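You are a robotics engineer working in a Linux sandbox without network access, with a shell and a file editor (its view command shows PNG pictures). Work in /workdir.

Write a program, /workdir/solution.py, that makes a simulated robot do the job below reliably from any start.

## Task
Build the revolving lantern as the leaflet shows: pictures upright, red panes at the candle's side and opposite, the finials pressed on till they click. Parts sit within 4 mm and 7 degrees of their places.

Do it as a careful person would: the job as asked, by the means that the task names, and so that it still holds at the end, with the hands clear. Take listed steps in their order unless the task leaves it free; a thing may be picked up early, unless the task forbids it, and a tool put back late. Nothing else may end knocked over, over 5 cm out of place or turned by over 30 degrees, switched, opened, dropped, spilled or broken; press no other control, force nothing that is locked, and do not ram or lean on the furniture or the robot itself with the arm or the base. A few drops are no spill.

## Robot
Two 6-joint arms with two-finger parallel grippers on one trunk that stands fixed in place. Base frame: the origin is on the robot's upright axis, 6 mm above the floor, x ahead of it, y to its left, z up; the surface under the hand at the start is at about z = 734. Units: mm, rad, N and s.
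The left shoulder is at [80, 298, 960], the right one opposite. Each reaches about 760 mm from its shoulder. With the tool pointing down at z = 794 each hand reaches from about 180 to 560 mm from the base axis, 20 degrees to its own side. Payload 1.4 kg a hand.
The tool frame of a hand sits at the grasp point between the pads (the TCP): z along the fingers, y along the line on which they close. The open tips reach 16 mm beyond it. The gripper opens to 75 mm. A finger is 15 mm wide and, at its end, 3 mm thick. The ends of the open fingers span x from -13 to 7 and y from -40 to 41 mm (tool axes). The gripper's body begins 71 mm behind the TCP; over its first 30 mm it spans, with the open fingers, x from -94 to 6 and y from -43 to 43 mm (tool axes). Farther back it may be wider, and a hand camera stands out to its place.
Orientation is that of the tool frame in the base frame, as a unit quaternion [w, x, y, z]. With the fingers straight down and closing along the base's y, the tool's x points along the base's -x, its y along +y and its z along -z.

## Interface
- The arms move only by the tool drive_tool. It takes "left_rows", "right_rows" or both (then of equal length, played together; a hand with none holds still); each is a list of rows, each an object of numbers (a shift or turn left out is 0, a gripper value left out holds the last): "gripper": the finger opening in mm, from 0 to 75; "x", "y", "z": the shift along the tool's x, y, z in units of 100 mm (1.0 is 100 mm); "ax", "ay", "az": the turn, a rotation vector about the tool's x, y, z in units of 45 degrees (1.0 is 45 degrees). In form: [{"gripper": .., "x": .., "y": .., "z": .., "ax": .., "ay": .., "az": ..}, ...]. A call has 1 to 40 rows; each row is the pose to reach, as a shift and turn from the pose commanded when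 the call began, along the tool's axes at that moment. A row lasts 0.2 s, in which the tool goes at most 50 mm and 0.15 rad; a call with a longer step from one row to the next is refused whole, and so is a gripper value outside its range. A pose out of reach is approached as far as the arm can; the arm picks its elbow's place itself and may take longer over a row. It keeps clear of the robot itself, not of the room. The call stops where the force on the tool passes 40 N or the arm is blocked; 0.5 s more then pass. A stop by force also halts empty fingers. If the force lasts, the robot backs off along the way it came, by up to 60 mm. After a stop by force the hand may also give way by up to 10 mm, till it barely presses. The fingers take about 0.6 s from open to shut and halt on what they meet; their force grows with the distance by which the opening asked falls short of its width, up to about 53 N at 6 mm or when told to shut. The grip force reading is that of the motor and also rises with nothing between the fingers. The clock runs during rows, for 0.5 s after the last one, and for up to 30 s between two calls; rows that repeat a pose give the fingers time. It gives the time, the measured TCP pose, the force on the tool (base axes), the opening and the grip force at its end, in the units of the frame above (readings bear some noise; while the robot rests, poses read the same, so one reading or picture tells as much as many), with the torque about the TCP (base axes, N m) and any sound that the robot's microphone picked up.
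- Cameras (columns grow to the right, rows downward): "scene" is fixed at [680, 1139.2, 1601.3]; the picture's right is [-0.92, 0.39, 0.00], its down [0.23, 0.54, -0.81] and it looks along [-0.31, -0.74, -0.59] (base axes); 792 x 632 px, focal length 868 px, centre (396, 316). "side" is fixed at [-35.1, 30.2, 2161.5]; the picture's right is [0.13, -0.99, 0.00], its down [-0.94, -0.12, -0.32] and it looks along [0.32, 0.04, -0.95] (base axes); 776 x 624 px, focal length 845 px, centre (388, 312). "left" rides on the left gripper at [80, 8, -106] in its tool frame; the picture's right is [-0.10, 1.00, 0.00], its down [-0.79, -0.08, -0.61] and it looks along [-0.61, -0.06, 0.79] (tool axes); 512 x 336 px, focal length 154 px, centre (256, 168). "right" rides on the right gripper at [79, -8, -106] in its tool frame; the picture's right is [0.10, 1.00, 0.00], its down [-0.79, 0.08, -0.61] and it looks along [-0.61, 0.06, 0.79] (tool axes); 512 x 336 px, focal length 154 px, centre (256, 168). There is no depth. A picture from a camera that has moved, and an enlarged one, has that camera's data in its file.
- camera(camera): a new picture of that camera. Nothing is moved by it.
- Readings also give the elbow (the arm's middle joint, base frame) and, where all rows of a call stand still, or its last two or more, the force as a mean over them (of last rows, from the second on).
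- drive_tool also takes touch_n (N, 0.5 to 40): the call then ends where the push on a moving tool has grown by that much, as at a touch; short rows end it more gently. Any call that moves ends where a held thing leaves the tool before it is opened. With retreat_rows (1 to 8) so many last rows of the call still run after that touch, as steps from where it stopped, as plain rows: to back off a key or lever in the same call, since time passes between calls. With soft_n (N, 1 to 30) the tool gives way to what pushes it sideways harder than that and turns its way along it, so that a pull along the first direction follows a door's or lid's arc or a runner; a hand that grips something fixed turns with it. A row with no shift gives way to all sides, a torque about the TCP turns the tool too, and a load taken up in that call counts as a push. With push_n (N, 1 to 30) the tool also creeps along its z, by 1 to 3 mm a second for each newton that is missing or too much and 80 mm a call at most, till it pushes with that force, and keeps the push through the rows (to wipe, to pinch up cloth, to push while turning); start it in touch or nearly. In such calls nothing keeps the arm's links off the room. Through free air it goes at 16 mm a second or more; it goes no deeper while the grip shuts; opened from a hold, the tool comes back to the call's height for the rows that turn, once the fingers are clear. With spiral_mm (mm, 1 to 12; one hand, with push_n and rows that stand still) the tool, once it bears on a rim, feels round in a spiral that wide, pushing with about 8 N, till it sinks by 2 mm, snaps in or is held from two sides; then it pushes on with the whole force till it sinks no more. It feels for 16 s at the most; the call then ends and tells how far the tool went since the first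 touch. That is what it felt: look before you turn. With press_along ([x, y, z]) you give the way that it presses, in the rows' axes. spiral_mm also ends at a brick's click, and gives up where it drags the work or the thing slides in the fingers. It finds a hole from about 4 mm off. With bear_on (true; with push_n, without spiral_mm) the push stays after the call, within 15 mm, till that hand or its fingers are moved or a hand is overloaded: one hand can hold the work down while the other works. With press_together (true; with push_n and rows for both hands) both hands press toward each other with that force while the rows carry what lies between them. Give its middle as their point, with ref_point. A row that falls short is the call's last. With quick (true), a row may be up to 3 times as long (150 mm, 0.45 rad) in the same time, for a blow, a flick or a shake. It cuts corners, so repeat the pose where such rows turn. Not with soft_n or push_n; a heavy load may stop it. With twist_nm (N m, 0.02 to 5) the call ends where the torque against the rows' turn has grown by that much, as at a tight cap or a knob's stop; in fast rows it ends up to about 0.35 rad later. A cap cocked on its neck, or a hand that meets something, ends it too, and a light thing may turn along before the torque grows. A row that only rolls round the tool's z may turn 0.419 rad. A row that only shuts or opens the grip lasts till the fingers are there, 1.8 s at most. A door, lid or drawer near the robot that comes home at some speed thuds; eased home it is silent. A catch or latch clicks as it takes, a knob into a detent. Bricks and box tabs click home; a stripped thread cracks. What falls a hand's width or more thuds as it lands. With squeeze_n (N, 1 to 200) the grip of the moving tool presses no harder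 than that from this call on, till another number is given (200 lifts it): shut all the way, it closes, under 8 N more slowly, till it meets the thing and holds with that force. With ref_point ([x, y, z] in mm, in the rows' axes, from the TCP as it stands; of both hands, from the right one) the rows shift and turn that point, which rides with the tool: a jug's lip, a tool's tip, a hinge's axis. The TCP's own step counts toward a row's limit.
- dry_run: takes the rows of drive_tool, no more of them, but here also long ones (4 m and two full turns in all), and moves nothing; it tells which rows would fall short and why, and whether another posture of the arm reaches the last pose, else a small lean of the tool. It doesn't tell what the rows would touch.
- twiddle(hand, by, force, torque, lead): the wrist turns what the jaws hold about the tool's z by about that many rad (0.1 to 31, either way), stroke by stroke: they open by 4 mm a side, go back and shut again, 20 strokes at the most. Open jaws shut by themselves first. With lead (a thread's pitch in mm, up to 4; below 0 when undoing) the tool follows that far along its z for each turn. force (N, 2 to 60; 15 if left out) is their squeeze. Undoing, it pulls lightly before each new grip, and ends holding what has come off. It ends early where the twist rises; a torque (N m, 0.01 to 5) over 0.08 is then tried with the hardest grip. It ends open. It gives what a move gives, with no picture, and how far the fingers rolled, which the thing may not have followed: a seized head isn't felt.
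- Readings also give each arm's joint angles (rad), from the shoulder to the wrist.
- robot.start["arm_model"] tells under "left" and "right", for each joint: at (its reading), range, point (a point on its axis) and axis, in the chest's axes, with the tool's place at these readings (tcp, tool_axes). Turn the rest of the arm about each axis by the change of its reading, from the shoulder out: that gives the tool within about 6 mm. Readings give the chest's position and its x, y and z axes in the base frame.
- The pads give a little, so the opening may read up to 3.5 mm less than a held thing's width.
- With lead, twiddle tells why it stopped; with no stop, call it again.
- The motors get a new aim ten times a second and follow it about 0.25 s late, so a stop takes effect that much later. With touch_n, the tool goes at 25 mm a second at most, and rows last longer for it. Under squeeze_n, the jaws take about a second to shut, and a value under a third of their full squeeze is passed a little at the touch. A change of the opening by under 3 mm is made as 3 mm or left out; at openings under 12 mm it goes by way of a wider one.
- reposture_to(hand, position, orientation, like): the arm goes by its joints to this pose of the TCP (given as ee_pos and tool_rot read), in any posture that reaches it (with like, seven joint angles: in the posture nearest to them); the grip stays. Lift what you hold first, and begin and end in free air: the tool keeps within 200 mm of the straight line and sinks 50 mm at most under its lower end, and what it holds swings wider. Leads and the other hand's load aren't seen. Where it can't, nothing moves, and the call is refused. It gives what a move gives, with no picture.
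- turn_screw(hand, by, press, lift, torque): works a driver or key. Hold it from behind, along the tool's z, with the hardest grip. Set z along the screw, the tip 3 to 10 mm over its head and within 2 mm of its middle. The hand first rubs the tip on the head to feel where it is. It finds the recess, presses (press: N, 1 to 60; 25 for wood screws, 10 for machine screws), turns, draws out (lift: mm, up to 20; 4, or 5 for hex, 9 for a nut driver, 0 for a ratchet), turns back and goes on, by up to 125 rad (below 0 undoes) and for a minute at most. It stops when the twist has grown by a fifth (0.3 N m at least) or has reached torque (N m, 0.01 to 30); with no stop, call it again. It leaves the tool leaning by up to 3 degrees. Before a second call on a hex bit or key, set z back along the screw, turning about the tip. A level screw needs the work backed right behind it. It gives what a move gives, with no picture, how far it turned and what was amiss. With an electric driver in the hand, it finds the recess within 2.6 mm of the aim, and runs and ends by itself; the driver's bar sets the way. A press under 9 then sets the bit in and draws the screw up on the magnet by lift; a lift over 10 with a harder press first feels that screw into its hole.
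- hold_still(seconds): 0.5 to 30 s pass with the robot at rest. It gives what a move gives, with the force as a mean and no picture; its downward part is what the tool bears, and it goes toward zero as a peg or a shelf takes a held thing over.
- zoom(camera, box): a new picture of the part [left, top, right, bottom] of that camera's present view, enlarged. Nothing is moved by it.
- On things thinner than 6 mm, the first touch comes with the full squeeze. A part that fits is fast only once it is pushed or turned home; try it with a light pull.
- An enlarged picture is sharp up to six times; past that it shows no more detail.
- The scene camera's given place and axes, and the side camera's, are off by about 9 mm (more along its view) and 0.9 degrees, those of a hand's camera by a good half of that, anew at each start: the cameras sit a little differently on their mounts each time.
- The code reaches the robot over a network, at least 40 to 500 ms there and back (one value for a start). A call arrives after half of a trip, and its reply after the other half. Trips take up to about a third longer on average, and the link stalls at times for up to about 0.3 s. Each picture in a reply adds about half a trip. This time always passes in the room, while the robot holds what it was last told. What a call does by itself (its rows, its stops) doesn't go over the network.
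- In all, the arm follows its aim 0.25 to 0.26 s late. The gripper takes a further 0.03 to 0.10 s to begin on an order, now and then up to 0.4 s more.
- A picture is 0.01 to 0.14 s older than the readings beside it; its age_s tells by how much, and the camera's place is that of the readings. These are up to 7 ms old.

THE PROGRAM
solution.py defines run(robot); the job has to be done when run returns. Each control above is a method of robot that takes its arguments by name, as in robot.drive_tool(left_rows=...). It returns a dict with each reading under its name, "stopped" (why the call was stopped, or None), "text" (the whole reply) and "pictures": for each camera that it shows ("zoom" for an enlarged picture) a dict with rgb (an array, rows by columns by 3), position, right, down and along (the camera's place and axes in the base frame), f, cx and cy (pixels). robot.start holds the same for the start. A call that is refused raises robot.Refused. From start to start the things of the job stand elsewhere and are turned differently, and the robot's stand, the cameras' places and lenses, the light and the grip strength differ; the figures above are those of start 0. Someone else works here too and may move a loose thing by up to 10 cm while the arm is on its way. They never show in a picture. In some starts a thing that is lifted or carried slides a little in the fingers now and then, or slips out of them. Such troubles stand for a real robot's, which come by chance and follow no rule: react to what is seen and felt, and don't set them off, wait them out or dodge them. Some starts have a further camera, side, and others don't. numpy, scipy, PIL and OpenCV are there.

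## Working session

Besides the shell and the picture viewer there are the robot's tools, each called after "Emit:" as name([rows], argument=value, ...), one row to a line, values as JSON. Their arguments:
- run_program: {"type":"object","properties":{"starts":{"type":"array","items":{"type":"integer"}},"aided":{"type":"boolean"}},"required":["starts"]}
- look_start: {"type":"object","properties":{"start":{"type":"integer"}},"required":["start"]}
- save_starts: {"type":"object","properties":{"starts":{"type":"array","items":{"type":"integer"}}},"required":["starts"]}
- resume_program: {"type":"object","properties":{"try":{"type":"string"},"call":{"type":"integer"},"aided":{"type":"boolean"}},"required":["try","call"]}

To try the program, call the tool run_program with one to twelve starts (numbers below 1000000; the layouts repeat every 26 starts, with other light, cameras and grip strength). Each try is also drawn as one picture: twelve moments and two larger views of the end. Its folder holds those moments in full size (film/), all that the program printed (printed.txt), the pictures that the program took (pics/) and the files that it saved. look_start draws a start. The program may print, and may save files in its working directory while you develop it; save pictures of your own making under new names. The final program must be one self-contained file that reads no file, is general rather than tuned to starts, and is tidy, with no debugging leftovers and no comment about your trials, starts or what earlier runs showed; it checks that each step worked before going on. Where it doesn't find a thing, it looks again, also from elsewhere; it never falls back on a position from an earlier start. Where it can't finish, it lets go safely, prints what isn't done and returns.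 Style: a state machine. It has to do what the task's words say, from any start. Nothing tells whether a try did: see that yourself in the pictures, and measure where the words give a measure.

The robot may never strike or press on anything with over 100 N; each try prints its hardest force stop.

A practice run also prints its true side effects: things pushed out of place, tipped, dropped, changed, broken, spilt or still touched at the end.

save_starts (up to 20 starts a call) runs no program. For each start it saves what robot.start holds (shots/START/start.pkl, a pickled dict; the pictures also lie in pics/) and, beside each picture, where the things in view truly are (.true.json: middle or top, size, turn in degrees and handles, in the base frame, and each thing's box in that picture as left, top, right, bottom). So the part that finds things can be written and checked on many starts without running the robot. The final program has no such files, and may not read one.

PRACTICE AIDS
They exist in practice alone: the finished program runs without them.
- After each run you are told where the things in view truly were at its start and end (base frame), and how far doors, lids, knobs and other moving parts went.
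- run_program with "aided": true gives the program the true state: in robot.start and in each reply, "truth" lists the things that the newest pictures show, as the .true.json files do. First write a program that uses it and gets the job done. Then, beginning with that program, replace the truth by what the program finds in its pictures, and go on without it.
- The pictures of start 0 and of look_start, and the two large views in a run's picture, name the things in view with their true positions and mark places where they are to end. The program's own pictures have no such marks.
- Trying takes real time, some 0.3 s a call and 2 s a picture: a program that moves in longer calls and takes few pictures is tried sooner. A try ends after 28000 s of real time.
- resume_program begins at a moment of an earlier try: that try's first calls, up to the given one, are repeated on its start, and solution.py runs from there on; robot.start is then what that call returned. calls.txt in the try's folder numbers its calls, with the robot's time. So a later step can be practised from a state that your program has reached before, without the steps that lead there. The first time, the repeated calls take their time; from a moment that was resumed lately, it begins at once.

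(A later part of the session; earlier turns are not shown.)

```bash
cd /workdir && cat src/40_shape.py src/45_parts.py
```

```text
# ---------------------------------------------------------------- shapes

class Shape:
    """A model: edges to fit, convex solids that hide things, and boxes to keep clear of."""

    STEP = 0.5

    def __init__(self):
        self.points, self.ways = np.zeros((0, 3)), np.zeros((0, 3))
        self.solids = np.zeros((0, 18, 4))
        self.cones = []
        self.corners = np.zeros((0, 3))
        self.boxes = np.zeros((0, 2, 3))
        self.probes = []

    def edge(self, a, b):
        points, ways = self.along(np.array(a, float), np.array(b, float))
        self.points, self.ways = np.vstack([self.points, points]), np.vstack([self.ways, ways])
        return self

    def along(self, a, b):
        count = max(1, int(norm(b - a) / self.STEP) - 1)
        return np.linspace(a, b, count + 2)[1:-1], np.tile(unit(b - a), (count, 1))

    def loop(self, corners):
        for a, b in zip(corners, np.roll(corners, 1, 0)):
            self.edge(a, b)
        return self

    def ring(self, x, y, z, radius):
        points = circle(radius, 0, int(2 * PI * radius / self.STEP))
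        self.points = np.vstack([self.points, points + [x, y, z]])
        self.ways = np.vstack([self.ways, np.cross(UP, points) / radius])
        return self

    def solid(self, corners):
        planes = np.unique(ConvexHull(corners).equations.round(5), axis=0)
        self.solids = np.concatenate([self.solids, np.resize(planes, (1, 18, 4))])
        self.corners = np.vstack([self.corners, corners])
        return self

    def block(self, x, y, half_x, half_y, low, high):
        foot, top = (rectangle(x, y, half_x, half_y, z) for z in (low, high))
        for a, b in zip(foot, top):
            self.edge(a, b)
        return self.loop(foot).loop(top).solid(np.vstack([foot, top]))

    def lathe(self, *profile, smooth=False):
        """A body of revolution about z, from (z, radius) pairs."""
        for z, radius in () if smooth else profile:
            self.ring(0, 0, z, radius)
        for (z0, r0), (z1, r1) in zip(profile, profile[1:]):
            if z1 > z0:
                self.solid(np.vstack([circle(r0, z0, 16), circle(r1, z1, 16)]))
                self.cones.append((z0, r0, z1, r1))
        return self

    def bulk(self, x, y, half_x, half_y, low, high):
        box = [[x, y, (low + high) / 2], [half_x, half_y, (high - low) / 2]]
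        self.boxes = np.concatenate([self.boxes, [box]])
        return self

    def looks(self, colour, points):
        """Says that a camera sees this colour in the direction of these points."""
        self.probes.append((colour, np.reshape(points, (-1, 3)).astype(float)))
        return self

    def middle(self):
        return (self.corners.min(0) + self.corners.max(0)) / 2

    def radius(self):
        return norm(self.corners - self.middle).max()

    def balls(self):
        """Balls (x, y, z, radius) that fill the boxes."""
        out = []
        for middle, half in self.boxes:
            radius = min(half.min(), 20)
            axes = [np.linspace(radius - h, h - radius, int((h - radius) / 8 + 1.9)) for h in half]
            out += [[*(middle + place), radius] for place in itertools.product(*axes)]
        return np.array(out)

    def edges(self, eye):
        """Points and directions of all edges, with the round bodies' outlines as seen from the eye."""
        parts = [(self.points, self.ways)]
        for z0, r0, z1, r1 in self.cones:
            cosine = (r0 + (r1 - r0) * (eye[2] - z0) / (z1 - z0)) / (norm(eye[:2]) + 1e-9)
            for side in (-1, 1) if abs(cosine) < 1 else ():
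                rim = turn("z", np.arctan2(eye[1], eye[0]) + side * np.arccos(cosine))
                parts.append(self.along(*apply(rim, [[r0, 0, z0], [r1, 0, z1]])))
        return [np.vstack(part) for part in zip(*parts)]

    def hides(self, eye, points, grow):
        """Which of the points lie behind the solids, grown by some mm."""
        hidden = behind_balls(eye, points, np.r_[self.middle, self.radius + 2][None])
        room = grow - self.solids[..., 3] - self.solids[..., :3] @ eye
        rate = np.einsum("nk,spk->nsp", points[hidden] - eye, self.solids[..., :3], optimize=True) + 1e-9
        t = room / rate
        hidden[hidden] = (np.where(rate < 0, t, 0).max(2) < np.where(rate > 0, t, 1).min(2)).any(1)
        return hidden


def rectangle(x, y, half_x, half_y, z):
    return np.array([[-1, -1, 0], [1, -1, 0], [1, 1, 0], [-1, 1, 0.0]]) * [half_x, half_y, 0] + [x, y, z]


def circle(radius, z, count):
    return apply(turn("z", np.arange(count) * 2 * PI / count), [radius, 0, z])


def behind_balls(eye, points, balls):
    rays, centres = points - eye, balls[:, :3] - eye
    reach = unit(rays) @ centres.T
    nearest = np.clip(reach, 0, norm(rays)[:, None])
    return (norm(centres) ** 2 - 2 * nearest * reach + nearest ** 2 < balls[:, 3] ** 2).any(1)


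# ---------------------------------------------------------------- the parts, each standing on z = 0

QUARTERS = turn("z", np.arange(4) * PI / 2)
CORNERS = apply(QUARTERS, [56, 56, 0])[:, :2]
WELL = (0, -30)


def around(radius, z=0.0, count=12):
    return circle(radius, z, count)


def round_rectangle(half_x, half_y, z):
    corners = rectangle(0, 0, half_x, half_y, z)
    return np.vstack(np.linspace(corners, np.roll(corners, 1, 0), 5)[:-1])


def on_axis(low, high, count):
    return np.outer(np.linspace(low, high, count), UP)


def base_shape():
    shape = Shape().block(0, 0, 76, 76, 0, 20).ring(*WELL, 20, 14.9).ring(0, 0, 20, 3.6).bulk(0, 0, 76, 76, 0, 20)
    for x, y in CORNERS:
        shape.loop(rectangle(x, y, 5.55, 5.55, 20))
    return shape.looks("red", round_rectangle(69, 69, 20)).looks("red", round_rectangle(25, 12, 20))


def frame_shape():
    shape = Shape()
    for x, y in CORNERS:
        shape.ring(x, y, 10, 4.2).ring(x, y, 0, 4.2)
    for half, z in itertools.product((44, 74), (0, 10)):
        shape.loop(rectangle(0, 0, half, half, z))
    for bar in (59, 0, 15, 74), (-59, 0, 15, 74), (0, 59, 74, 15), (0, -59, 74, 15):
        shape.solid(np.vstack([rectangle(*bar, 0), rectangle(*bar, 10)])).bulk(*bar, 0, 10)
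    return shape.looks("red", round_rectangle(67, 67, 10)).looks("red", round_rectangle(50, 50, 10)).looks(
        "grey", round_rectangle(28, 28, 0))


def post_shape():
    shape = Shape().block(0, 0, 5, 5, 0.3, 14).lathe((138, 3.5), (159.5, 3.5), (161, 2), smooth=True).ring(0, 0, 160.4, 2.8)
    for x, y in CORNERS / 10:
        shape.block(x, y, 3.3, 3.3, 14, 138)
    shape.solid(np.vstack([rectangle(0, 0, 5, 5, z) for z in (14, 138)]))
    return shape.bulk(0, 0, 9, 9, 0, 138).bulk(0, 0, 4, 4, 138, 161).looks("warm", on_axis(22, 134, 12))


def spindle_shape():
    shape = Shape().lathe((0.3, 2.6), (1.2, 3), (14, 3), (14, 9), (26, 9), (30, 3), (93, 3), (93, 6.5), (96, 6.5), (96, 3))
    shape.lathe((96, 3), (132.6, 3), (137, 1), smooth=True).ring(0, 0, 137, 1)
    return shape.bulk(0, 0, 9, 9, 0, 30).bulk(0, 0, 5, 5, 30, 137).looks("warm", on_axis(18, 130, 14))


def pane_shape():
    shape = Shape().block(0, 0, 50.6, 1.5, 0, 122).bulk(0, 0, 50.5, 1.5, 0, 122)
    for y in -1.5, 1.5:
        shape.loop(rectangle(0, 61, 43.9, 55.3, y)[:, [0, 2, 1]])
    return shape.looks("vivid", round_rectangle(40, 42, 0)[:, [0, 2, 1]] + 72 * UP)


def candle_shape():
    shape = Shape().lathe((0, 14), (29, 14)).lathe((29, 2), (33, 3.5), (46, 0.4), smooth=True)
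    shape.bulk(0, 0, 13, 13, 0, 29).bulk(0, 0, 3, 3, 29, 46)
    return shape.looks("warm", on_axis(32, 39, 3)).looks("grey", around(11, 22))


def wheel_shape():
    shape = Shape().lathe((0, 35.5), (40.7, 35.5)).lathe((40.7, 7.4), (66, 7.4)).ring(0, 0, 66, 3.6)
    shape.bulk(0, 0, 34, 34, 0, 43).bulk(0, 0, 7, 7, 43, 66)
    return shape.looks("red", on_axis(47, 61, 4)).looks("grey", around(28, 30)).looks("patterned", around(30, 38))


def finial_shape():
    shape = Shape().lathe((0, 9), (12, 9)).lathe((12, 9), (16, 9.5), (21, 7), (26, 2), smooth=True)
    shape.ring(0, 0, 0, 5).ring(0, 0, 26, 2).bulk(0, 0, 9, 9, 0, 25)
    return shape.looks("warm", [*around(5, 4, 4), *around(5, 15, 4), 21 * UP])


def post_rack_shape():
    shape = Shape().block(0, 0, 135, 25, 0, 22).bulk(0, 0, 135, 25, 0, 22)
    return shape.looks("wood", round_rectangle(128, 18, 22))


def pane_rack_shape():
    shape = Shape().block(0, 0, 60, 70, 0, 8).bulk(0, 0, 60, 70, 0, 8)
    for y in PANE_SLOTS:
        shape.block(0, y - 5.6, 45, 3.2, 8, 31.3).block(0, y + 5.6, 45, 3.2, 8, 31.3).bulk(0, y, 45, 9, 8, 31.3)
    return shape.looks("wood", round_rectangle(54, 64, 8))


def leaflet_shape():
    """The leaflet on its stand; its foot runs along y and it leans back toward +x."""
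    slope = np.array([0.53, 0, 0.848])

    def spots(ys, heights):
        return [[0, y, 0] + s * slope for y in ys for s in heights]

    shape = Shape().loop(spots([210], [0, 297]) + spots([-210], [297, 0]))
    shape.solid(spots([-210, 210], [0, 297]) + [[190, -210, 0], [190, 210, 0]])
    for y in range(-200, 201, 80):
        shape.edge(*spots([y], [10, 262]))
    for z in range(0, 250, 32):
        shape.bulk(95 + z * 0.31, 0, 95 - z * 0.31, 210, z, z + 30)
    columns = np.arange(-160, 161, 80)
    shape.looks("tinted", spots([*columns - 20, *columns + 20], [35, 70]))
    return shape.looks("grey", spots(columns + 12, [102, 143, 232])).looks("tinted", spots(columns - 16, [172]))


def finger_shape(side):
    """One finger in the tool's axes, with its pad in the plane y = 0."""
    mirror = np.array([1, side, 1])
    tip, knee, root = mirror * [[6, 2.9, 13.5], [6.1, 7.7, -13.7], [6.1, 25, -55]]
    pad = mirror * [[6, 0, 13.6], [-7.7, 0, 13], [-46, 1.2, -34.6], [-75, 2, -66], [6, 2, -66]]
    shape = Shape().edge(tip, knee).edge(knee, root).edge(pad[0], tip).edge(pad[0], pad[1]).edge(pad[1], pad[2])
    shape.solid([*pad[:3], pad[4], tip, knee, mirror * [-7.7, 2.5, 13]])
    return shape.solid([knee, root, [6, 0, -13.7], *pad[2:], mirror * [-75, 10, -66]])


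def trunk_shape():
    shape = Shape().block(0, 0, 160, 430, 770, 880).block(0, 0, 30, 30, 880, 1500)
    return shape.bulk(0, 0, 160, 430, 770, 880).bulk(0, 0, 35, 35, 880, 1500)


FINGERS = {side: finger_shape(side) for side in (-1, 1)}
POST_SLOTS = (-55, 0, 55, 110)
PANE_SLOTS = (-54, -18, 18, 54)
```

```bash
cd /workdir && cat src/50_view.py src/55_scene.py
```

```text
# ---------------------------------------------------------------- pictures

def ramp(value, low, high):
    return np.clip((value - low) / (high - low), 0, 1)


class View:
    """One picture. Points are given in the camera's axes."""

    def __init__(self, picture, camera):
        self.camera, self.rgb, self.f = camera, picture["rgb"].astype(np.float32), picture["f"]
        self.centre = np.array([picture["cx"], picture["cy"]]) - 0.5
        self.size = np.array(self.rgb.shape[1::-1])
        self.light = cv2.GaussianBlur((self.rgb / 255) ** 2.2, (0, 0), 0.7)

    def pixels(self, points):
        return points[..., :2] / np.maximum(points[..., 2:], 1) * self.f + self.centre

    def shows(self, points):
        pixels = self.pixels(points)
        return (points[..., 2] > 15) & (pixels > 2).all(-1) & (pixels < self.size - 3).all(-1)

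    def at(self, image, points):
        u, v = np.moveaxis(np.clip(self.pixels(points) + 0.5, 0, self.size - 1).astype(int), -1, 0)
        return image[v, u]

    def colours(self):
        """How well each pixel fits each named colour, from 0 to 1."""
        even = cv2.GaussianBlur(self.rgb, (0, 0), 0.6) / self.camera.white.astype(np.float32)
        hue, chroma, value = np.moveaxis(cv2.cvtColor(even, cv2.COLOR_RGB2HSV), -1, 0)
        hue, chroma = wrap(hue, 360), chroma * value / (value + 0.04)
        tinted = ramp(chroma, 0.12, 0.26) * ramp(hue, -60, -45) * ramp(hue, 75, 62)
        contrast = cv2.morphologyEx(value, cv2.MORPH_GRADIENT, np.ones((int(self.f / 70) + 3,) * 2))
        return {"red": tinted * ramp(hue, 30, 18), "warm": tinted * ramp(hue, 8, 22), "wood": tinted * ramp(hue, -5, 8),
                "vivid": tinted * ramp(chroma, 0.25, 0.45), "grey": ramp(chroma, 0.3, 0.15),
                "patterned": ramp(contrast, 0.05, 0.2), "tinted": tinted}

    def lines(self):
        """At half size, for eight directions: how clearly an edge with that normal runs near by."""
        small = cv2.pyrDown(self.rgb)
        gx, gy = (cv2.Sobel(small, -1, *order) / 8 for order in ((1, 0), (0, 1)))
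        xx, xy, yy = (gx * gx).sum(2), (gx * gy).sum(2), (gy * gy).sum(2)
        maps = []
        for angle in np.arange(8) * PI / 4:
            facing = np.maximum((xx - yy) * np.cos(angle) + 2 * xy * np.sin(angle), 0) / (xx + yy + 8)
            edge = cv2.dilate((facing ** 2).astype(np.float32), np.ones((2, 2)))
            maps.append(cv2.GaussianBlur(edge, (0, 0), 1.0) - 0.7 * cv2.blur(edge, (25, 25)))
        return maps

    def normals(self, points, ways):
        along = unit(self.pixels(points + 0.1 * ways) - self.pixels(points))
        return along[:, ::-1] * [-1, 1]

    def crossings(self, pixels, normals, reach):
        """Where edges cross the normals, within reach pixels, and their strengths."""
        offsets = np.arange(-reach - 2, reach + 3.0)
        places = pixels[:, None] + offsets[:, None] * normals[:, None]
        aside = (normals[:, ::-1] * [-1.5, 1.5])[:, None]
        light = sum(cv2.remap(self.light, (places + k * aside).astype(np.float32), None, cv2.INTER_LINEAR,
                              borderMode=cv2.BORDER_REPLICATE) for k in (-1, 0, 1)) / 3
        slope = norm(light[:, 2:] - light[:, :-2])
        before, peak, after = slope[:, :-2], slope[:, 1:-1], slope[:, 2:]
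        grey = light ** (1 / 2.2) * 255
        strength = norm(grey[:, 3:-1] - grey[:, 1:-3]) / 2
        fine = np.clip((before - after) / 2 / np.minimum(before - 2 * peak + after, -1e-6), -0.5, 0.5)
        return offsets[2:-2] + fine, np.where((peak >= before) & (peak > after) & (strength > self.grain), strength, 0)

    def grain(self):
        grey = self.light[::4] ** (1 / 2.2) * 255
        return 0.6 + 1.6 * np.quantile(norm(grey[:, 2:] - grey[:, :-2]) / 2, 0.4)


class Camera(Node):
    """A camera on a hand, or a fixed one."""

    def __init__(self, robot, belief, name, arm=None):
        self.robot, self.name, self.arm = robot, name, arm
        picture = robot.start["pictures"][name]
        if arm:
            super().__init__(belief, arm.hand, arm.told_mount, spread([3.5, 3.5, 7], 0.006))
        else:
            super().__init__(belief, None, camera_pose(picture), spread([7, 7, 14], 0.012))
        self.whole = View(picture, self)
        self.white = np.ones(3)

    def take(self, box=None):
        """A new picture, enlarged to the box if one is given."""
        if box is None:
            picture = self.robot.camera(camera=self.name)["pictures"][self.name]
        else:
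            picture = self.robot.zoom(camera=self.name, box=box)["pictures"]["zoom"]
        if self.arm:
            self.arm.note_pose(camera_pose(picture) @ inv(self.arm.told_mount), self.arm.q, 0.0015)
        return View(picture, self)

    def take_of(self, places, margin):
        """A picture that holds the places (base frame), with margin mm around them."""
        points, size = apply(inv(self.world()), places), self.whole.size
        pixels = np.clip(self.whole.pixels(points), 0, size)
        pad = margin * self.whole.f / np.maximum(points[:, 2:], 40)
        low, high = np.maximum((pixels - pad).min(0), 0), np.minimum((pixels + pad).max(0), size)
        half = size * np.clip(((high - low) / size).max(), 1 / 6, 1) / 2
        middle = np.clip((low + high) / 2, half, size - half)
        return self.take([int(round(x)) for x in np.r_[middle - half, middle + half]])


class Match:
    """The pose at which rigidly joined shapes best fit a picture, near an expected pose.

    bodies are (shape, pose) pairs in the group's own axes; screen tells which points (camera axes)
    other things hide; cov is the covariance of the expected pose, as a step in its own axes.
    """

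    def __init__(self, view, bodies, screen, expected, cov):
        self.view, self.bodies, self.screen, self.expected = view, bodies, screen, expected
        self.cov = cov + np.diag(spread(0.02, 1e-4) ** 2)
        self.pose, self.support, self.surprise, self.information = expected, 0.0, 0.0, np.zeros((6, 6))
        points, ways = self.outline(expected)
        self.count = len(points)
        if self.count >= 12:
            fits = [self.refine(*start) for start in self.starts(points, ways)]
            self.support, self.surprise, self.pose, self.information = max(fits, key=lambda f: f[0] - f[1] / 300)

    def outline(self, T):
        """Visible edge points, some pixels apart, and their directions."""
        view, eye, points, ways = self.view, inv(T)[:3, 3], [], []
        for shape, X in self.bodies:
            stride = max(1, int(2.5 * apply(T @ X, shape.middle)[2] / view.f / Shape.STEP))
            p, w = (part[::stride] for part in shape.edges(apply(inv(X), eye)))
            points.append(apply(X, p))
            ways.append(w @ X[:3, :3].T)
        points, ways = np.vstack(points), np.vstack(ways)
        seen = apply(T, points)
        steps = norm(view.pixels(seen + ways @ T[:3, :3].T) - view.pixels(seen)) * seen[:, 2] / view.f
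        kept = view.shows(seen) & (np.diff(np.cumsum(np.clip(steps, 0, 2)) // 2, prepend=0) > 0)
        for shape, X in self.bodies:
            kept[kept] = ~shape.hides(apply(inv(X), eye), apply(inv(X), points[kept]), -0.12)
        kept[kept] = ~self.screen(seen[kept])
        return points[kept], ways[kept]

    def probes(self, T):
        """The visible colour probes, as (colour, points) pairs."""
        for shape, X in self.bodies:
            for colour, points in shape.probes:
                seen = apply(T @ X, points)
                kept = self.view.shows(seen) & ~self.screen(seen)
                if kept.sum() >= 2:
                    yield colour, apply(X, points[kept])

    def colour(self):
        """How well the colours agree at the found pose."""
        return np.mean([self.view.at(self.view.colours[colour], apply(self.pose, points)).mean()
                        for colour, points in self.probes(self.pose)] or [1.0])

    def rates(self, T, points, directions):
        """Pixels that the points move in the picture's directions, for each part of a step."""
        seen = apply(T, points)
        rows = np.c_[directions, -(directions * seen[:, :2]).sum(1) / seen[:, 2]] * self.view.f / seen[:, 2:] @ T[:3, :3]
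        return np.c_[rows, np.cross(points, rows)]

    def starts(self, points, ways):
        """Poses to refine: likely ones, each slid over the picture to where it fits best."""
        view, T, cov = self.view, self.expected, self.cov
        J = self.rates(T, points, view.normals(apply(T, points), ways @ T[:3, :3].T))
        doubt = np.sqrt(((J @ cov) * J).sum(1).mean())
        if doubt < 2.5:
            return [(T, 2 + 2.5 * doubt)]
        middle = points.mean(0)
        sliding = self.rates(T, np.array([middle, middle]), np.eye(2))
        slide_cov = sliding @ cov @ sliding.T + np.eye(2)
        gain = cov @ sliding.T @ np.linalg.inv(slide_cov)
        steps = np.random.default_rng(0).normal(size=(30, 6)) @ np.linalg.cholesky(cov).T
        steps = np.vstack([np.zeros(6), 1.2 * (steps - steps @ (gain @ sliding).T)])
        rest = np.sqrt(np.mean((steps @ J.T) ** 2))
        radius = int(min(2 * np.sqrt(np.trace(slide_cov)) + 2, 90))
        slides = np.stack(np.meshgrid(*[2.0 * np.arange(-radius, radius + 1)] * 2), -1)
        unlikely = ((slides @ np.linalg.inv(slide_cov)) * slides).sum(-1) / 250
        few, probes, found = slice(0, None, len(points) // 250 + 1), list(self.probes(T)), []
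        lines = [np.pad(image, radius) for image in view.lines]
        colours = {name: np.pad(view.colours[name][::2, ::2], radius, mode="edge") for name, _ in probes}

        def mean(images, seen):
            cells = (np.clip(view.pixels(seen), 0, view.size - 2) / 2 + 0.5).astype(int)
            return sum(image[v:v + 2 * radius + 1, u:u + 2 * radius + 1] for image, (u, v) in zip(images, cells)) / len(cells)

        for step in steps[:int(1 + rest ** 2 / 2)]:
            X = T @ from_step(step)
            seen = apply(X, points[few])
            normals = view.normals(seen, ways[few] @ X[:3, :3].T)
            score = mean([lines[round(np.arctan2(y, x) * 8 / PI) % 8] for x, y in normals], seen) - unlikely
            score += sum(mean(itertools.repeat(colours[name]), apply(X, p)) for name, p in probes) * 0.3 / max(1, len(probes))
            wanted = view.pixels(apply(X, middle)) + slides.reshape(-1, 2)[score.argmax()]
            for _ in range(3):
                step = step + gain @ (wanted - view.pixels(apply(T @ from_step(step), middle)))
            found.append((score.max(), T @ from_step(step)))
        return [(X, np.clip(4 + rest, 5, 12)) for _, X in sorted(found, key=lambda f: -f[0])[:3]]

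    def refine(self, T, reach):
        """Draws the outline onto the nearest edges: (support, surprise, pose, information)."""
        view, prior = self.view, np.linalg.inv(self.cov)
        for turn_number, reach in enumerate([*np.geomspace(reach, 2.5, int(2 + reach / 2.5)), 2.5]):
            if turn_number % 2 == 0:
                points, ways = self.outline(T)
            if len(points) < 12:
                return 0.0, 0.0, T, np.zeros((6, 6))
            seen = apply(T, points)
            normals = view.normals(seen, ways @ T[:3, :3].T)
            offsets, strengths = view.crossings(view.pixels(seen), normals, int(reach))
            J, gone, step = self.rates(T, points, normals), to_step(inv(self.expected) @ T), np.zeros(6)
            for width in reach * np.array([0.7, 0.5, 0.35]):
                votes = strengths / (strengths + 5) * np.exp(-0.5 * ((offsets - (J @ step)[:, None]) / width) ** 2)
                best = np.arange(len(points)), votes.argmax(1)
                variance = (width ** 2 / 3 + (0.1 * view.f / seen[:, 2]) ** 2) * (2 + len(points) / 30)
                weighted = J.T * votes[best] / variance
                information = weighted @ J
                step = np.linalg.solve(information + prior, weighted @ offsets[best] - prior @ gone)
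            T = T @ from_step(step)
        slack = 0.8 + 0.2 * view.f / seen[:, 2:]
        hits = np.where(np.abs(offsets - (J @ step)[:, None]) < slack, ramp(strengths, 0, 2.5 * view.grain), 0).max(1)
        gone = to_step(inv(self.expected) @ T)
        return hits.sum() / max(len(hits), 0.6 * self.count), gone @ prior @ gone, T, information


# ---------------------------------------------------------------- the scene

def turned(count, span=2 * PI, first=0.0):
    return turn("z", first + np.arange(count) * span / count)


FINIAL_LYING = shift(-12, 0, 9) @ turn("y", np.radians(88.2))
ON_TABLE = spread([1, 1, 0.02], [1e-4, 1e-4, 0.012])      # the doubt of a thing on the table, for each mm


class Thing(Node):
    """A part or a rack. rests are the poses in which it may lie on the table."""

    def __init__(self, belief, name, shape, rests=None):
        super().__init__(belief, None, pose(), np.zeros(6))
        self.name, self.shape, self.rests, self.lost = name, shape, rests, True

    def known(self):
        return not self.lost and (not isinstance(self.parent, Thing) or self.parent.known())

    def rides_on(self, other):
        return self is other or not self.lost and isinstance(self.parent, Thing) and self.parent.rides_on(other)

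    def put(self, parent, world, sigma, axes=None):
        super().put(parent, world, sigma, axes)
        self.lost = False

    def middle(self):
        return apply(self.world(), self.shape.middle)

    def corners(self):
        return apply(self.world(), self.shape.corners)


class Scene:
    """All that is known of the robot and the things, and the ways to learn more from pictures."""

    def __init__(self, robot):
        self.belief = belief = Belief()
        self.arms = [Arm(robot, belief, side) for side in ("left", "right")]
        self.table = Node(belief, None, shift(z=740), spread([0, 0, 10], [0.001, 0.001, 0]))
        for arm, other in zip(self.arms, self.arms[::-1]):
            arm.camera, arm.other = Camera(robot, belief, arm.side, arm), other
        self.fixed = [Camera(robot, belief, name) for name in ("side", "scene") if name in robot.start["pictures"]]

        self.things = []
        self.trunk = self.add("trunk", trunk_shape())
        self.trunk.lost = False
        self.base = self.add("base", base_shape(), turned(36))
        self.frame = self.add("top frame", frame_shape(), turned(9, PI / 2))
        self.leaflet = self.add("leaflet", leaflet_shape(), turned(32, 2.4, -1.2))
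        self.post_rack = self.add("post rack", post_rack_shape(), turned(72))
        self.pane_rack = self.add("pane rack", pane_rack_shape(), turned(20, PI, -PI))
        self.wheel = self.add("vane wheel", wheel_shape(), turned(1))
        self.finials = [self.add("finial", finial_shape(), np.array([pose(), *turned(12) @ FINIAL_LYING])) for _ in CORNERS]
        self.candle = self.add("candle", candle_shape(), turned(1))
        self.spindle = self.add("spindle", spindle_shape())
        self.posts = [self.add("post", post_shape()) for _ in POST_SLOTS]
        self.panes = [self.add("pane", pane_shape()) for _ in PANE_SLOTS]
        for part, x in zip([self.spindle, *self.posts], (-110, *POST_SLOTS)):
            part.put(self.post_rack, shift(x, 0, 8), spread([0.5, 0.5, 0.2], [0.003, 0.003, 0.02]))
        for pane, y in zip(self.panes, PANE_SLOTS):
            pane.put(self.pane_rack, shift(0, y, 8) @ turn("x", -0.032 * np.sign(y)),
                     spread([1, 0.4, 0.2], [0.015, 0.002, 0.006]))

    def add(self, *description):
        self.things.append(Thing(self.belief, *description))
        return self.things[-1]

    def known(self):
        return [thing for thing in self.things if thing.known()]

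    def family(self, thing):
        return [other for other in self.things if other.rides_on(thing)]

    def table_z(self):
        return apply(self.table.world(), [400, 0, 0])[2]

    def screen(self, camera, but=()):
        """A function that tells which points (camera axes) the robot or the things hide."""
        back = inv(camera.world())
        bodies = [(thing.shape, thing.world()) for thing in self.known() if thing not in but]
        bodies += [(shape, arm.tool() @ X) for arm in self.arms if arm.hand not in but for shape, X in arm.fingers()]
        bodies = [(shape, inv(back @ T)) for shape, T in bodies]
        balls = np.vstack([arm.body_balls(arm.q)[:-len(CAMERA_BALLS) if arm is camera.arm else None] for arm in self.arms])
        balls = moved(back, balls) - [0, 0, 0, 3]

        def hidden(points):
            out = behind_balls(np.zeros(3), points, balls)
            for shape, T in bodies:
                out |= shape.hides(T[:3, 3], apply(T, points), 0.4)
            return out
        return hidden

    def coupling(self, view, node):
        """How the belief's errors move a node before the camera, as steps in its own axes."""
        return adjoint(inv(node.world())) @ (node.motion() - view.camera.motion())

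    def match(self, view, node, group=None, bodies=None):
        group = group or [node]
        bodies = bodies or [(thing.shape, inv(node.world()) @ thing.world()) for thing in group]
        A, expected = self.coupling(view, node), inv(view.camera.world()) @ node.world()
        return Match(view, bodies, self.screen(view.camera, group), expected, A @ self.belief.cov @ A.T)

    def accept(self, match, node, trust=1.0):
        """The Kalman update for a match."""
        belief, A = self.belief, self.coupling(match.view, node)
        cross = belief.cov @ A.T
        values, step = belief.values(), np.zeros(len(cross))
        for _ in range(3):
            missing = to_step(inv(node.world()) @ match.view.camera.world() @ match.pose)
            step += cross @ np.linalg.solve(match.cov, missing)
            belief.set(values, step)
        jump = to_step(inv(match.expected) @ match.pose)
        bent = np.diag(spread(0.03 * norm(jump[:3]), 0.05 * norm(jump[3:])) ** 2)
        information = trust * match.information
        belief.cov -= cross @ np.linalg.solve(np.eye(6) + information @ (match.cov + bent), information) @ cross.T
        belief.cov = (belief.cov + belief.cov.T) / 2

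    def balance(self, view):
        """Takes the table's colour for the camera's white."""
        x, y = grid(np.arange(230, 650, 10), np.arange(-450, 450, 10))
        spots = apply(inv(view.camera.world()) @ self.table.world(), np.c_[x, y, 0 * x])
        colours = view.at(view.rgb, spots[view.shows(spots) & ~self.screen(view.camera)(spots)]) + 1
        if len(colours) > 50:
            view.camera.white = np.median(colours[colours.min(1) >= np.quantile(colours.min(1), 0.4)], axis=0)

    def guesses(self, view, thing):
        """Places on the table where the colours suit the thing, best first, each with likely poses."""
        to_camera = inv(view.camera.world()) @ self.table.world()
        v, u = grid(np.arange(1, view.size[1], 3), np.arange(1, view.size[0], 3))
        rays = np.c_[(np.c_[u, v] - view.centre) / view.f, np.ones(len(u))]
        depth = to_camera[:3, 3] @ to_camera[:3, 2] / np.minimum(rays @ to_camera[:3, 2], -0.05)
        taken = self.screen(view.camera)(rays * depth[:, None]).reshape(len(np.unique(v)), -1).astype(np.uint8)
        taken = cv2.resize(cv2.dilate(taken, np.ones((3, 3))), view.size, interpolation=cv2.INTER_NEAREST)
        taken[[0, -1]] = taken[:, [0, -1]] = 1
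        maps = {name: np.where(taken, 0.6 if name == "grey" else 0.35, image) for name, image in view.colours.items()}

        probes = [(colour, apply(inv(thing.world()) @ part.world(), points))
                  for part in self.family(thing) for colour, points in part.shape.probes]
        step = np.clip(thing.shape.radius / 22, 2, 9)
        x, y = grid(np.arange(140, 900, step), np.arange(-700, 760, step))
        places, found = np.c_[x, y, 0 * x], []
        origins = apply(to_camera, places)
        for index, rest in enumerate(thing.rests):
            body = apply(rest, thing.shape.corners)
            outward = around(1, 0, 16)
            rim = outward * ((body @ outward.T).max(0)[:, None] + 9 + step) + UP * body[:, 2].mean()
            alive, score = np.flatnonzero(view.shows(origins)), 1.0
            for colour, points in [(c, apply(rest, p)) for c, p in probes] + [("grey", rim)]:
                value = view.at(maps[colour], origins[alive, None] + points @ to_camera[:3, :3].T).mean(1)
                kept = value > (0.15 if points is rim else 0.38)
                alive, score = alive[kept], (score * value)[kept]
            found.append(np.c_[score, places[alive, :2], np.full(len(alive), index)])
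        found = np.vstack(found)
        found = found[np.argsort(-found[:, 0])]
        while len(found):
            near = norm(found[:, 1:3] - found[0, 1:3]) < max(16, 0.4 * thing.shape.radius)
            best = [found[near & (found[:, 3] == index)] for index in dict.fromkeys(found[near, 3])][:13]
            yield [shift(*rows[rows[:, 0] > 0.95 * rows[0, 0], 1:3].mean(0)) @ thing.rests[int(rows[0, 3])] for rows in best]
            found = found[~near]

    def find(self, view, thing):
        """Looks for a lost thing in a picture, and checks each likely place in an enlarged one."""
        family, doubt = self.family(thing), spread([6, 6, 0.1], [0.002, 0.002, min(0.2, 7 / thing.shape.radius)])
        for poses in itertools.islice(self.guesses(view, thing), 3):
            poses = self.table.world() @ np.array(poses)
            thing.put(self.table, poses[0], doubt)
            close = view.camera.take_of(np.vstack([part.corners() for part in family]), 20)
            matches = []
            for T in poses[:13 if thing.shape.radius < 110 and len(family) == 1 else 4]:
                thing.put(self.table, T, doubt, shift(*apply(T, thing.shape.middle)))
                matches.append((self.match(close, thing, family), T))
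            match, T = max(matches, key=lambda m: m[0].support)
            thing.put(self.table, T, doubt, shift(*apply(T, thing.shape.middle)))
            thing.lost = not self.believable(match, thing)
            if not thing.lost:
                self.accept(match, thing, 0.001 if thing is self.leaflet else 0.3)
                return True
        return False

    def believable(self, match, thing):
        middle = apply(match.view.camera.world() @ match.pose, thing.shape.middle)
        apart = min(norm(middle - other.middle()) for other in self.known() if not other.rides_on(thing))
        least = 0.25 if thing is self.leaflet else 0.55
        return match.support > least and match.colour() > 0.55 and match.count > 25 and apart > 15
```

```bash
cd /workdir && cat src/60_plan.py tmp/lib.py tmp/t1.py tmp/t2.py tmp/par.sh tmp/mont.py
```

```text
# ---------------------------------------------------------------- planning

def grips_at(places, headings, leans, best_lean):
    """Tool poses for all combinations of the places, headings and leans (degrees), and their costs."""
    index, heading, lean = grid(np.arange(len(places)), headings, np.radians(leans))
    return pose(None, np.array(places)[index]) @ pointing(heading, lean), 3 * (lean - np.radians(best_lean)) ** 2 + 0.3 * (index > 0)


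ALL_WAYS = np.arange(24) * PI / 12
SQUARE_WAYS = np.arange(4) * PI / 2
FINGER_EDGE = np.array([[6, 0, 15], [-7.5, 0, 15], [-46, 0, -34]])


@dataclasses.dataclass
class Handling:
    """How a kind of thing is taken: the width between the pads, the gap to leave, the way to lift."""
    width: float
    gap: float
    lift: float
    grips: np.ndarray
    costs: np.ndarray


def handling(thing):
    """The ways to take a thing as it now stands; grips are tool poses in its own axes."""
    if thing.name == "post":
        return Handling(18, 26, 45, *grips_at([116 * UP, 128 * UP], SQUARE_WAYS, range(-30, 76, 7), 30))
    if thing.name == "spindle":
        return Handling(6, 26, 45, *grips_at([116 * UP], ALL_WAYS, range(0, 76, 10), 30))
    if thing.name == "pane":
        places = [[x, 0, 112] for x in (0, -25, 25)]
        return Handling(3, 20, 55, *grips_at(places, SQUARE_WAYS[::2], range(-30, 61, 10), 20))
    if thing.name == "candle":
        return Handling(28, 24, 45, *grips_at([28 * UP], ALL_WAYS, range(0, 46, 9), 20))
    if thing.name == "vane wheel":
        return Handling(14.8, 26, 45, *grips_at([63.5 * UP], ALL_WAYS, range(0, 61, 6), 30))
    if thing.name == "top frame":
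        grips, costs = grips_at([[0, 59, 16.5]], SQUARE_WAYS[::2], range(-20, 41, 10), 20)
        return Handling(30, 22, 45, (QUARTERS[:, None] @ grips).reshape(-1, 4, 4), np.tile(costs, 4))
    if thing.name == "base":
        grips, costs = grips_at([[0, -59, 12.5]], SQUARE_WAYS[::2], (0, 10, 20, 30), 10)
        return Handling(35, 13, 35, grips @ shift(3, 0, -14), costs)
    grips, costs = grips_at([thing.middle()], ALL_WAYS, range(0, 41, 8), 15)
    world = thing.world()
    if tilt_of(world) > 0.5:
        heading = np.arctan2(world[1, 2], world[0, 2])
        grips, costs = grips_at([thing.middle()], [heading, heading + PI], range(-32, 45, 4), 5)
        costs = costs / 3
    grips = grips @ shift(3, 0, -5)
    grips = shift(z=thing.corners()[:, 2].min() + 2.5 - apply(grips, FINGER_EDGE)[..., 2].min(1)) @ grips
    return Handling(18.5, 20, 45, inv(world) @ grips, costs)


@dataclasses.dataclass
class Transfer:
    """An arm, its grip on a thing, and which of the goals it brings the thing to."""
    cost: float
    arm: Arm
    thing: Thing
    how: Handling
    grip: np.ndarray
    goal: int


@contextlib.contextmanager
def imagined(arm, q):
    real, arm.calibration.q = arm.q, q
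    try:
        yield
    finally:
        arm.calibration.q = real


def ball_gap(a, b):
    return (norm(a[..., :, None, :3] - b[..., None, :, :3]) - a[..., :, None, 3] - b[..., None, :, 3]).min((-1, -2))


class Planner:
    """Chooses grips, ways and viewpoints that the arms reach without touching anything."""

    def __init__(self, scene):
        self.scene = scene
        self.random = np.random.default_rng(1)

    def gap(self, balls, but=(), table=0.0):
        """The least distance from the balls to the things, and to the table lowered by some mm."""
        least = (balls[..., 2] - balls[..., 3]).min(-1) - self.scene.table_z() + table
        for thing in self.scene.known():
            if thing not in but:
                back, (middles, halves) = inv(thing.world()), np.moveaxis(thing.shape.boxes, 1, 0)
                centres = balls[..., :3] @ back[:3, :3].T + back[:3, 3]
                outside = norm(np.maximum(np.abs(centres[..., None, :] - middles) - halves, 0))
                least = np.minimum(least, (outside.min(-1) - balls[..., 3]).min(-1))
        return least

    def clearance(self, arm, q, opening, load=None, touched=()):
        """The room (mm) around the arm. load is a thing and its pose in the tool's axes.

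        The fingers and the load may touch the things in touched.
        """
        body, fingers = arm.body_balls(q), arm.finger_balls(q, opening)
        upper, carried = len(LINK_BALLS[1]), self.scene.family(load[0]) if load else []
        hand = np.concatenate([body[..., -len(CAMERA_BALLS) - len(LINK_BALLS[6]):, :], fingers[..., ::4, :]], -2)
        gaps = [self.gap(body[..., upper:, :], carried, 4), self.gap(fingers, [*carried, *touched], 12),
                ball_gap(hand, body[..., :upper + 4, :]) + 8]
        if load:
            balls = moved(arm.tool(q) @ load[1], load[0].shape.balls)
            gaps += [self.gap(balls, [*carried, *touched], 15), ball_gap(balls, body[..., :upper, :])]
        return np.min(gaps, 0)

    def all_balls(self, arm, q, load=None):
        parts = [arm.body_balls(q), arm.finger_balls(q, arm.opening)[..., ::2, :]]
        return np.concatenate(parts + ([moved(arm.tool(q) @ load[1], load[0].shape.balls)] if load else []), -2)

    def way(self, arm, goal, opening, margin=18.0):
        """Corners, as joint angles, of a short free way to the goal."""
        load = arm.held and (arm.held, arm.held.value)
        other, ends = self.all_balls(arm.other, arm.other.q), np.array([arm.q, goal])

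        def room(q):
            return np.minimum(self.clearance(arm, q, opening, load), ball_gap(self.all_balls(arm, q, load), other) - 15)

        raised, inside = arm.joints((shift(z=[40, 80, 140, 200])[:, None] @ arm.tool(ends)).reshape(-1, 4, 4))
        others = ends[0] + self.random.uniform(-0.1, 1.1, (160, 1)) * (ends[1] - ends[0])
        others += self.random.normal(size=(160, 6)) * 0.15 + self.random.uniform(size=(160, 2)) @ [
            [0, -0.9, 0.6, 0.1, 0, 0], [0, 0, -0.6, 0.3, 0, 0]]
        nodes = np.vstack([raised[inside > 0.05], np.clip(others, arm.linkage.low + 0.15, arm.linkage.high - 0.15)])
        nodes = np.vstack([ends, nodes[room(nodes) > margin + 8]])
        levers, at_ends = np.array([400, 400, 330, 220, 170, 110]), room(ends)
        lengths = norm((nodes[:, None] - nodes) * levers) + 40
        for _ in range(250):
            before, route = dijkstra(lengths, indices=1, return_predecessors=True)[1], [0]
            while before[route[-1]] >= 0:
                route.append(before[route[-1]])
            if route[-1] != 1:
                break
            for a, b in zip(route, route[1:]):
                leg = np.linspace(nodes[a], nodes[b], int(lengths[a, b] / 14))
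                needed = (at_ends - 2 + 0.12 * norm((leg[:, None] - ends) * levers)).min(1)
                if (room(leg) < np.minimum(margin, needed)).any():
                    lengths[a, b] = lengths[b, a] = 0
                    break
            else:
                return nodes[route[1:]]
        raise Trouble(f"the {arm.side} arm has no free way")

    @staticmethod
    def strain(arm, tools, rise):
        """Joint angles at the tool poses and above them, and a cost for being near the arm's limits."""
        q, inside = arm.joints(shift(z=np.linspace(0, rise, 3))[:, None] @ tools)
        cost = 4 * ramp(inside, 0.35, 0) ** 2 + 2 * ramp(q[..., 2], 1.0, 0.2) ** 2 + 0.5 * q[..., 4] ** 2 + 0.1 * q[..., 5] ** 2
        return q, np.where((inside > 0.08) & (np.abs(q[..., 4]) < 1.3), cost, np.inf).max(0)

    @staticmethod
    def crowding(clearance):
        return np.where(clearance > 3, 5 * ramp(clearance, 14, 2) ** 2, np.inf)

    def transfer(self, thing, goals, goal_costs, drop, beside=(), how=None):
        """The best way to take a thing and lower it by drop mm to one of the goals, if there is one."""
        how, best = how or handling(thing), None
        for arm in self.scene.arms:
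            q, costs = self.strain(arm, thing.world() @ how.grips, how.lift)
            usable = np.flatnonzero(np.isfinite(costs))
            if len(usable) == 0:
                continue
            room = self.clearance(arm, q[:, usable], how.width + how.gap, touched=[thing]).min(0)
            costs[usable] += how.costs[usable] + self.crowding(room) + self.random.uniform(0, 0.1, len(usable))
            grip, goal = grid(np.flatnonzero(np.isfinite(costs)), np.arange(len(goals)))
            q, total = self.strain(arm, goals[goal] @ how.grips[grip], drop)
            total += costs[grip] + np.broadcast_to(goal_costs, len(goals))[goal]
            order = np.argsort(total)[:np.isfinite(total).sum()]
            for batch in np.split(order, np.arange(60, len(order), 60))[:25]:
                if len(batch) == 0 or best and total[batch[0]] > best.cost - 0.3:
                    break
                load = thing, inv(how.grips[grip[batch]])
                room = self.clearance(arm, q[:, batch], how.width + 14, load, beside).min(0)
                cost = total[batch] + self.crowding(room)
                if cost.min() < (best.cost if best else np.inf):
                    k = batch[cost.argmin()]
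                    best = Transfer(cost.min(), arm, thing, how, how.grips[grip[k]], goal[k])
        return best

    def viewpoint(self, arm, points, but=(), across=None, busy=None, distance=260, roll=0.8, margin=30):
        """Joint angles from which the arm's camera sees the points, and how much of them it sees.

        It looks across the given direction, and keeps away from the other arm's postures in busy.
        """
        low, high = np.transpose([[-1.5, 1.5], [-0.7, 1.1], [0.7, 2.4], [-0.2, 1.2], [-0.7, 0.7], [-roll, roll]])
        q = self.random.uniform(low, high, (6000, 6))
        q[:, 3] = PI - q[:, 1:4].sum(1)
        q = q[((q > arm.linkage.low + 0.1) & (q < arm.linkage.high - 0.1)).all(1)]
        if across is not None:
            q[0] = arm.q
        eyes, whole = arm.tool(q) @ arm.camera.value, arm.camera.whole
        target = apply(inv(eyes), points.mean(0))
        sight = unit(points.mean(0) - eyes[:, :3, 3])
        cost = np.log(norm(target) / distance) ** 2 * 6 + 0.25 * norm(q - arm.q) * (across is not None)
        cost += 20 * ramp((np.abs(whole.pixels(target) - whole.centre) / whole.size).max(1), 0.3, 0.5) ** 2
        if across is None:
            cost += 4 * ramp(sight[:, 2], -0.6, 0) + self.random.uniform(0, 2, len(q))
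        else:
            cost += 5 * (unit(sight[:, :2]) @ unit(across[:2])) ** 4 + 6 * (sight[:, 2] + 0.45) ** 2
        q, cost = q[np.argsort(cost)[:240]], np.sort(cost)[:240]
        busy = np.array([arm.other.q] if busy is None else [*busy, arm.other.q])
        room = np.min([ball_gap(self.all_balls(arm, q), self.all_balls(arm.other, at)) for at in busy], 0) - 20
        room = np.minimum(room, ball_gap(self.all_balls(arm, q), np.c_[points, np.full(len(points), 30)]))
        free, best = np.minimum(room, self.clearance(arm, q, arm.opening)) > margin, (np.inf, None)
        for posture, price in list(zip(q[free], cost[free]))[:50]:
            if price < best[0]:
                with imagined(arm, posture), imagined(arm.other, busy[0]):
                    seen = apply(inv(arm.camera.world()), points)
                    hidden = ~whole.shows(seen) | self.scene.screen(arm.camera, but)(seen)
                best = min(best, (price + 8 * hidden.mean(), posture), key=lambda b: b[0])
        if best[1] is None:
            raise Trouble(f"the {arm.side} camera has no place to look from")
        return best[1]
import sys,json,pickle,glob,time
sys.path+=['tmp']; from mont import mont
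exec(compile(''.join(open(f).read() for f in sorted(glob.glob('src/[1-8][0-9]_*.py'))),'solution.py','exec'))
np.set_printoptions(linewidth=200,suppress=True,precision=2)
class Fake:
    def __init__(s,start): s.start=start
def overlay(view,matches,k=1):
    im=cv2.resize((255*(view.rgb[:,:,::-1]/255)**.7).astype(np.uint8),None,fx=k,fy=k)
    for m in matches:
        for T,c in ((m.expected,(255,0,0)),(m.pose,(0,255,0))):
            for p in (view.pixels(apply(T,m.outline(T)[0]))+.5)*k-.5: cv2.circle(im,tuple(np.round(p*16).astype(int).tolist()),9,c,-1,cv2.LINE_AA,4)
    return im
def true_pose(t):
    T=shift(*t['centre'])@turn('z',np.radians(t['yaw']))
    if t['name']=='finial' and t['tilt']>30: T=T@turn('y',-np.radians(t['tilt']))
    return T@shift(z=-t['size'][2]/2)
def true_scene(s):
    st=pickle.load(open(f'shots/{s}/start.pkl','rb')); S=Scene(Fake(st))
    tr=list({(t['name'],tuple(t['centre'])):t for f in sorted(glob.glob(f'shots/{s}/pics/*.true.json'))[::-1] for t in json.load(open(f))['things']}.values())
    g=lambda n:[true_pose(t) for t in tr if t['name']==n]; z=g('lantern base')[0][2,3]; S.table.value=shift(z=z); sg=spread(.1,.001)
    for t,n in((S.base,'lantern base'),(S.frame,'top frame'),(S.wheel,'vane wheel'),(S.candle,'battery candle')): t.put(S.table,g(n)[0],sg)
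    for t,T in zip(S.finials,g('finial')): t.put(S.table,T,sg)
    S.post_rack.put(S.table,g('spindle')[0]@shift(110,0,-8),sg); P=g('lantern pane'); T=P[0].copy(); T[:3,3]=np.mean(P,0)[:3,3]-8*UP; S.pane_rack.put(S.table,T,sg)
    return S
exec(open('tmp/lib.py').read())
mounts={}
for s in (20,5,14):
    st,log=pickle.load(open(f'runs/005_start{s}/log.pkl','rb')); S=Scene(Fake(st)); b=S.add('base',base_shape())
    t=[t for t in st['truth'] if t['name']=='lantern base'][0]; W=shift(*t['centre'])@turn('z',np.radians(t['yaw']))@shift(z=-10)
    b.put(S.table,shift(8,-8,740-W[2,3])@W@turn('z',.04),spread([15,15,.1],[.001,.001,.06])); b.lost=False
    for arm in S.arms:
        out=[];t0=time.time()
        for e in log:
            if e['h']!=arm.side or 'g' in e: continue
            arm.note(e['r']); p=e['z']['pictures']['zoom']; arm.note_pose(camera_pose(p)@inv(arm.told_mount),arm.q,.0015)
            v=View(p,arm.camera); arm.camera.white=np.ones(3)*150; m=S.match(v,b)
            out.append('%.0f/%.0f/%.1f'%(m.support*100,m.surprise,norm(to_step(inv(m.expected)@m.pose)[:3])))
            if m.support>.5: S.accept(m,b)
        print(s,arm.side,' '.join(out[:22]),'| err',to_step(inv(W)@b.world())[:3],'mount',to_step(inv(arm.told_mount)@arm.camera.value)[:3],np.sqrt(np.diag(S.belief.cov))[arm.camera.index][:3],'%.2fs'%((time.time()-t0)/len(out)))
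        mounts[s,arm.side]=arm.camera.value
pickle.dump(mounts,open('tmp/mounts.pkl','wb'))
exec(open('tmp/lib.py').read())
class F2(Fake):
    def camera(s,camera): return {'pictures':s.start['pictures']}
    def zoom(s,camera,box):
        p=dict(s.start['pictures'][camera]); h,w=p['rgb'].shape[:2]; k=min(2,w/(box[2]-box[0]))
        p['rgb']=cv2.resize(p['rgb'][box[1]:box[3],box[0]:box[2]],None,fx=k,fy=k,interpolation=cv2.INTER_CUBIC); p['f']*=k; p['cx']=(p['cx']-box[0])*k; p['cy']=(p['cy']-box[1])*k
        return {'pictures':{'zoom':p}}
NM={'base':'lantern base','post':'lantern post','pane':'lantern pane','candle':'battery candle'}
bel=Scene.believable; notes=[]
def b2(S,m,t):
    r=bel(S,m,t); notes.append('%s%.0f/%.0f'%('' if r else '!',m.support*100,m.colour()*100)); return r
Scene.believable=b2
for s in map(int,sys.argv[1:]):
    st=pickle.load(open(f'shots/{s}/start.pkl','rb')); S=Scene(F2(st)); t0=time.time()
    tr=[t for f in glob.glob(f'shots/{s}/pics/*.true.json') for t in json.load(open(f))['things']]; out=[]
    for cam in S.fixed:
        v=cam.take(); S.balance(v); out.append('<'+cam.name+'>')
        for t in S.things:
            if t.lost:
                notes.clear(); ok=S.find(v,t); u=S.family(t)[-1]
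                e=[norm(u.middle()-x['centre']) for x in tr if x['name']==NM.get(u.name,u.name)]
                out.append(t.name[:3]+':'+','.join(notes)+('(%.0f)'%min(e) if ok and e else ''))
    print(s,' '.join(out),'LOST',[t.name for t in S.things if t.lost],'%.0fs'%(time.time()-t0),flush=True)
#!/bin/bash
# par.sh script a b : runs script on starts a..b in two halves
export OMP_NUM_THREADS=1; m=$(( ($2+$3)/2 ))
python3 $1 $(seq $2 $m) > tmp/o1.txt 2>&1 & python3 $1 $(seq $((m+1)) $3) > tmp/o2.txt 2>&1; wait; cat tmp/o1.txt tmp/o2.txt | cut -c1-230
import sys,cv2,numpy as np
def mont(ims,cols,out,scale=1.0):
    ims=[cv2.imread(i) if isinstance(i,str) else i for i in ims]
    if scale!=1: ims=[cv2.resize(i,None,fx=scale,fy=scale,interpolation=cv2.INTER_AREA if scale<1 else cv2.INTER_CUBIC) for i in ims]
    h=max(i.shape[0] for i in ims); w=max(i.shape[1] for i in ims)
    rows=(len(ims)+cols-1)//cols
    M=np.zeros((rows*h,cols*w,3),np.uint8)
    for k,i in enumerate(ims):
        M[k//cols*h:k//cols*h+i.shape[0],k%cols*w:k%cols*w+i.shape[1]]=i
    cv2.imwrite(out,M)
if __name__=='__main__':
    mont(sys.argv[4:],int(sys.argv[2]),sys.argv[1],float(sys.argv[3]))
```

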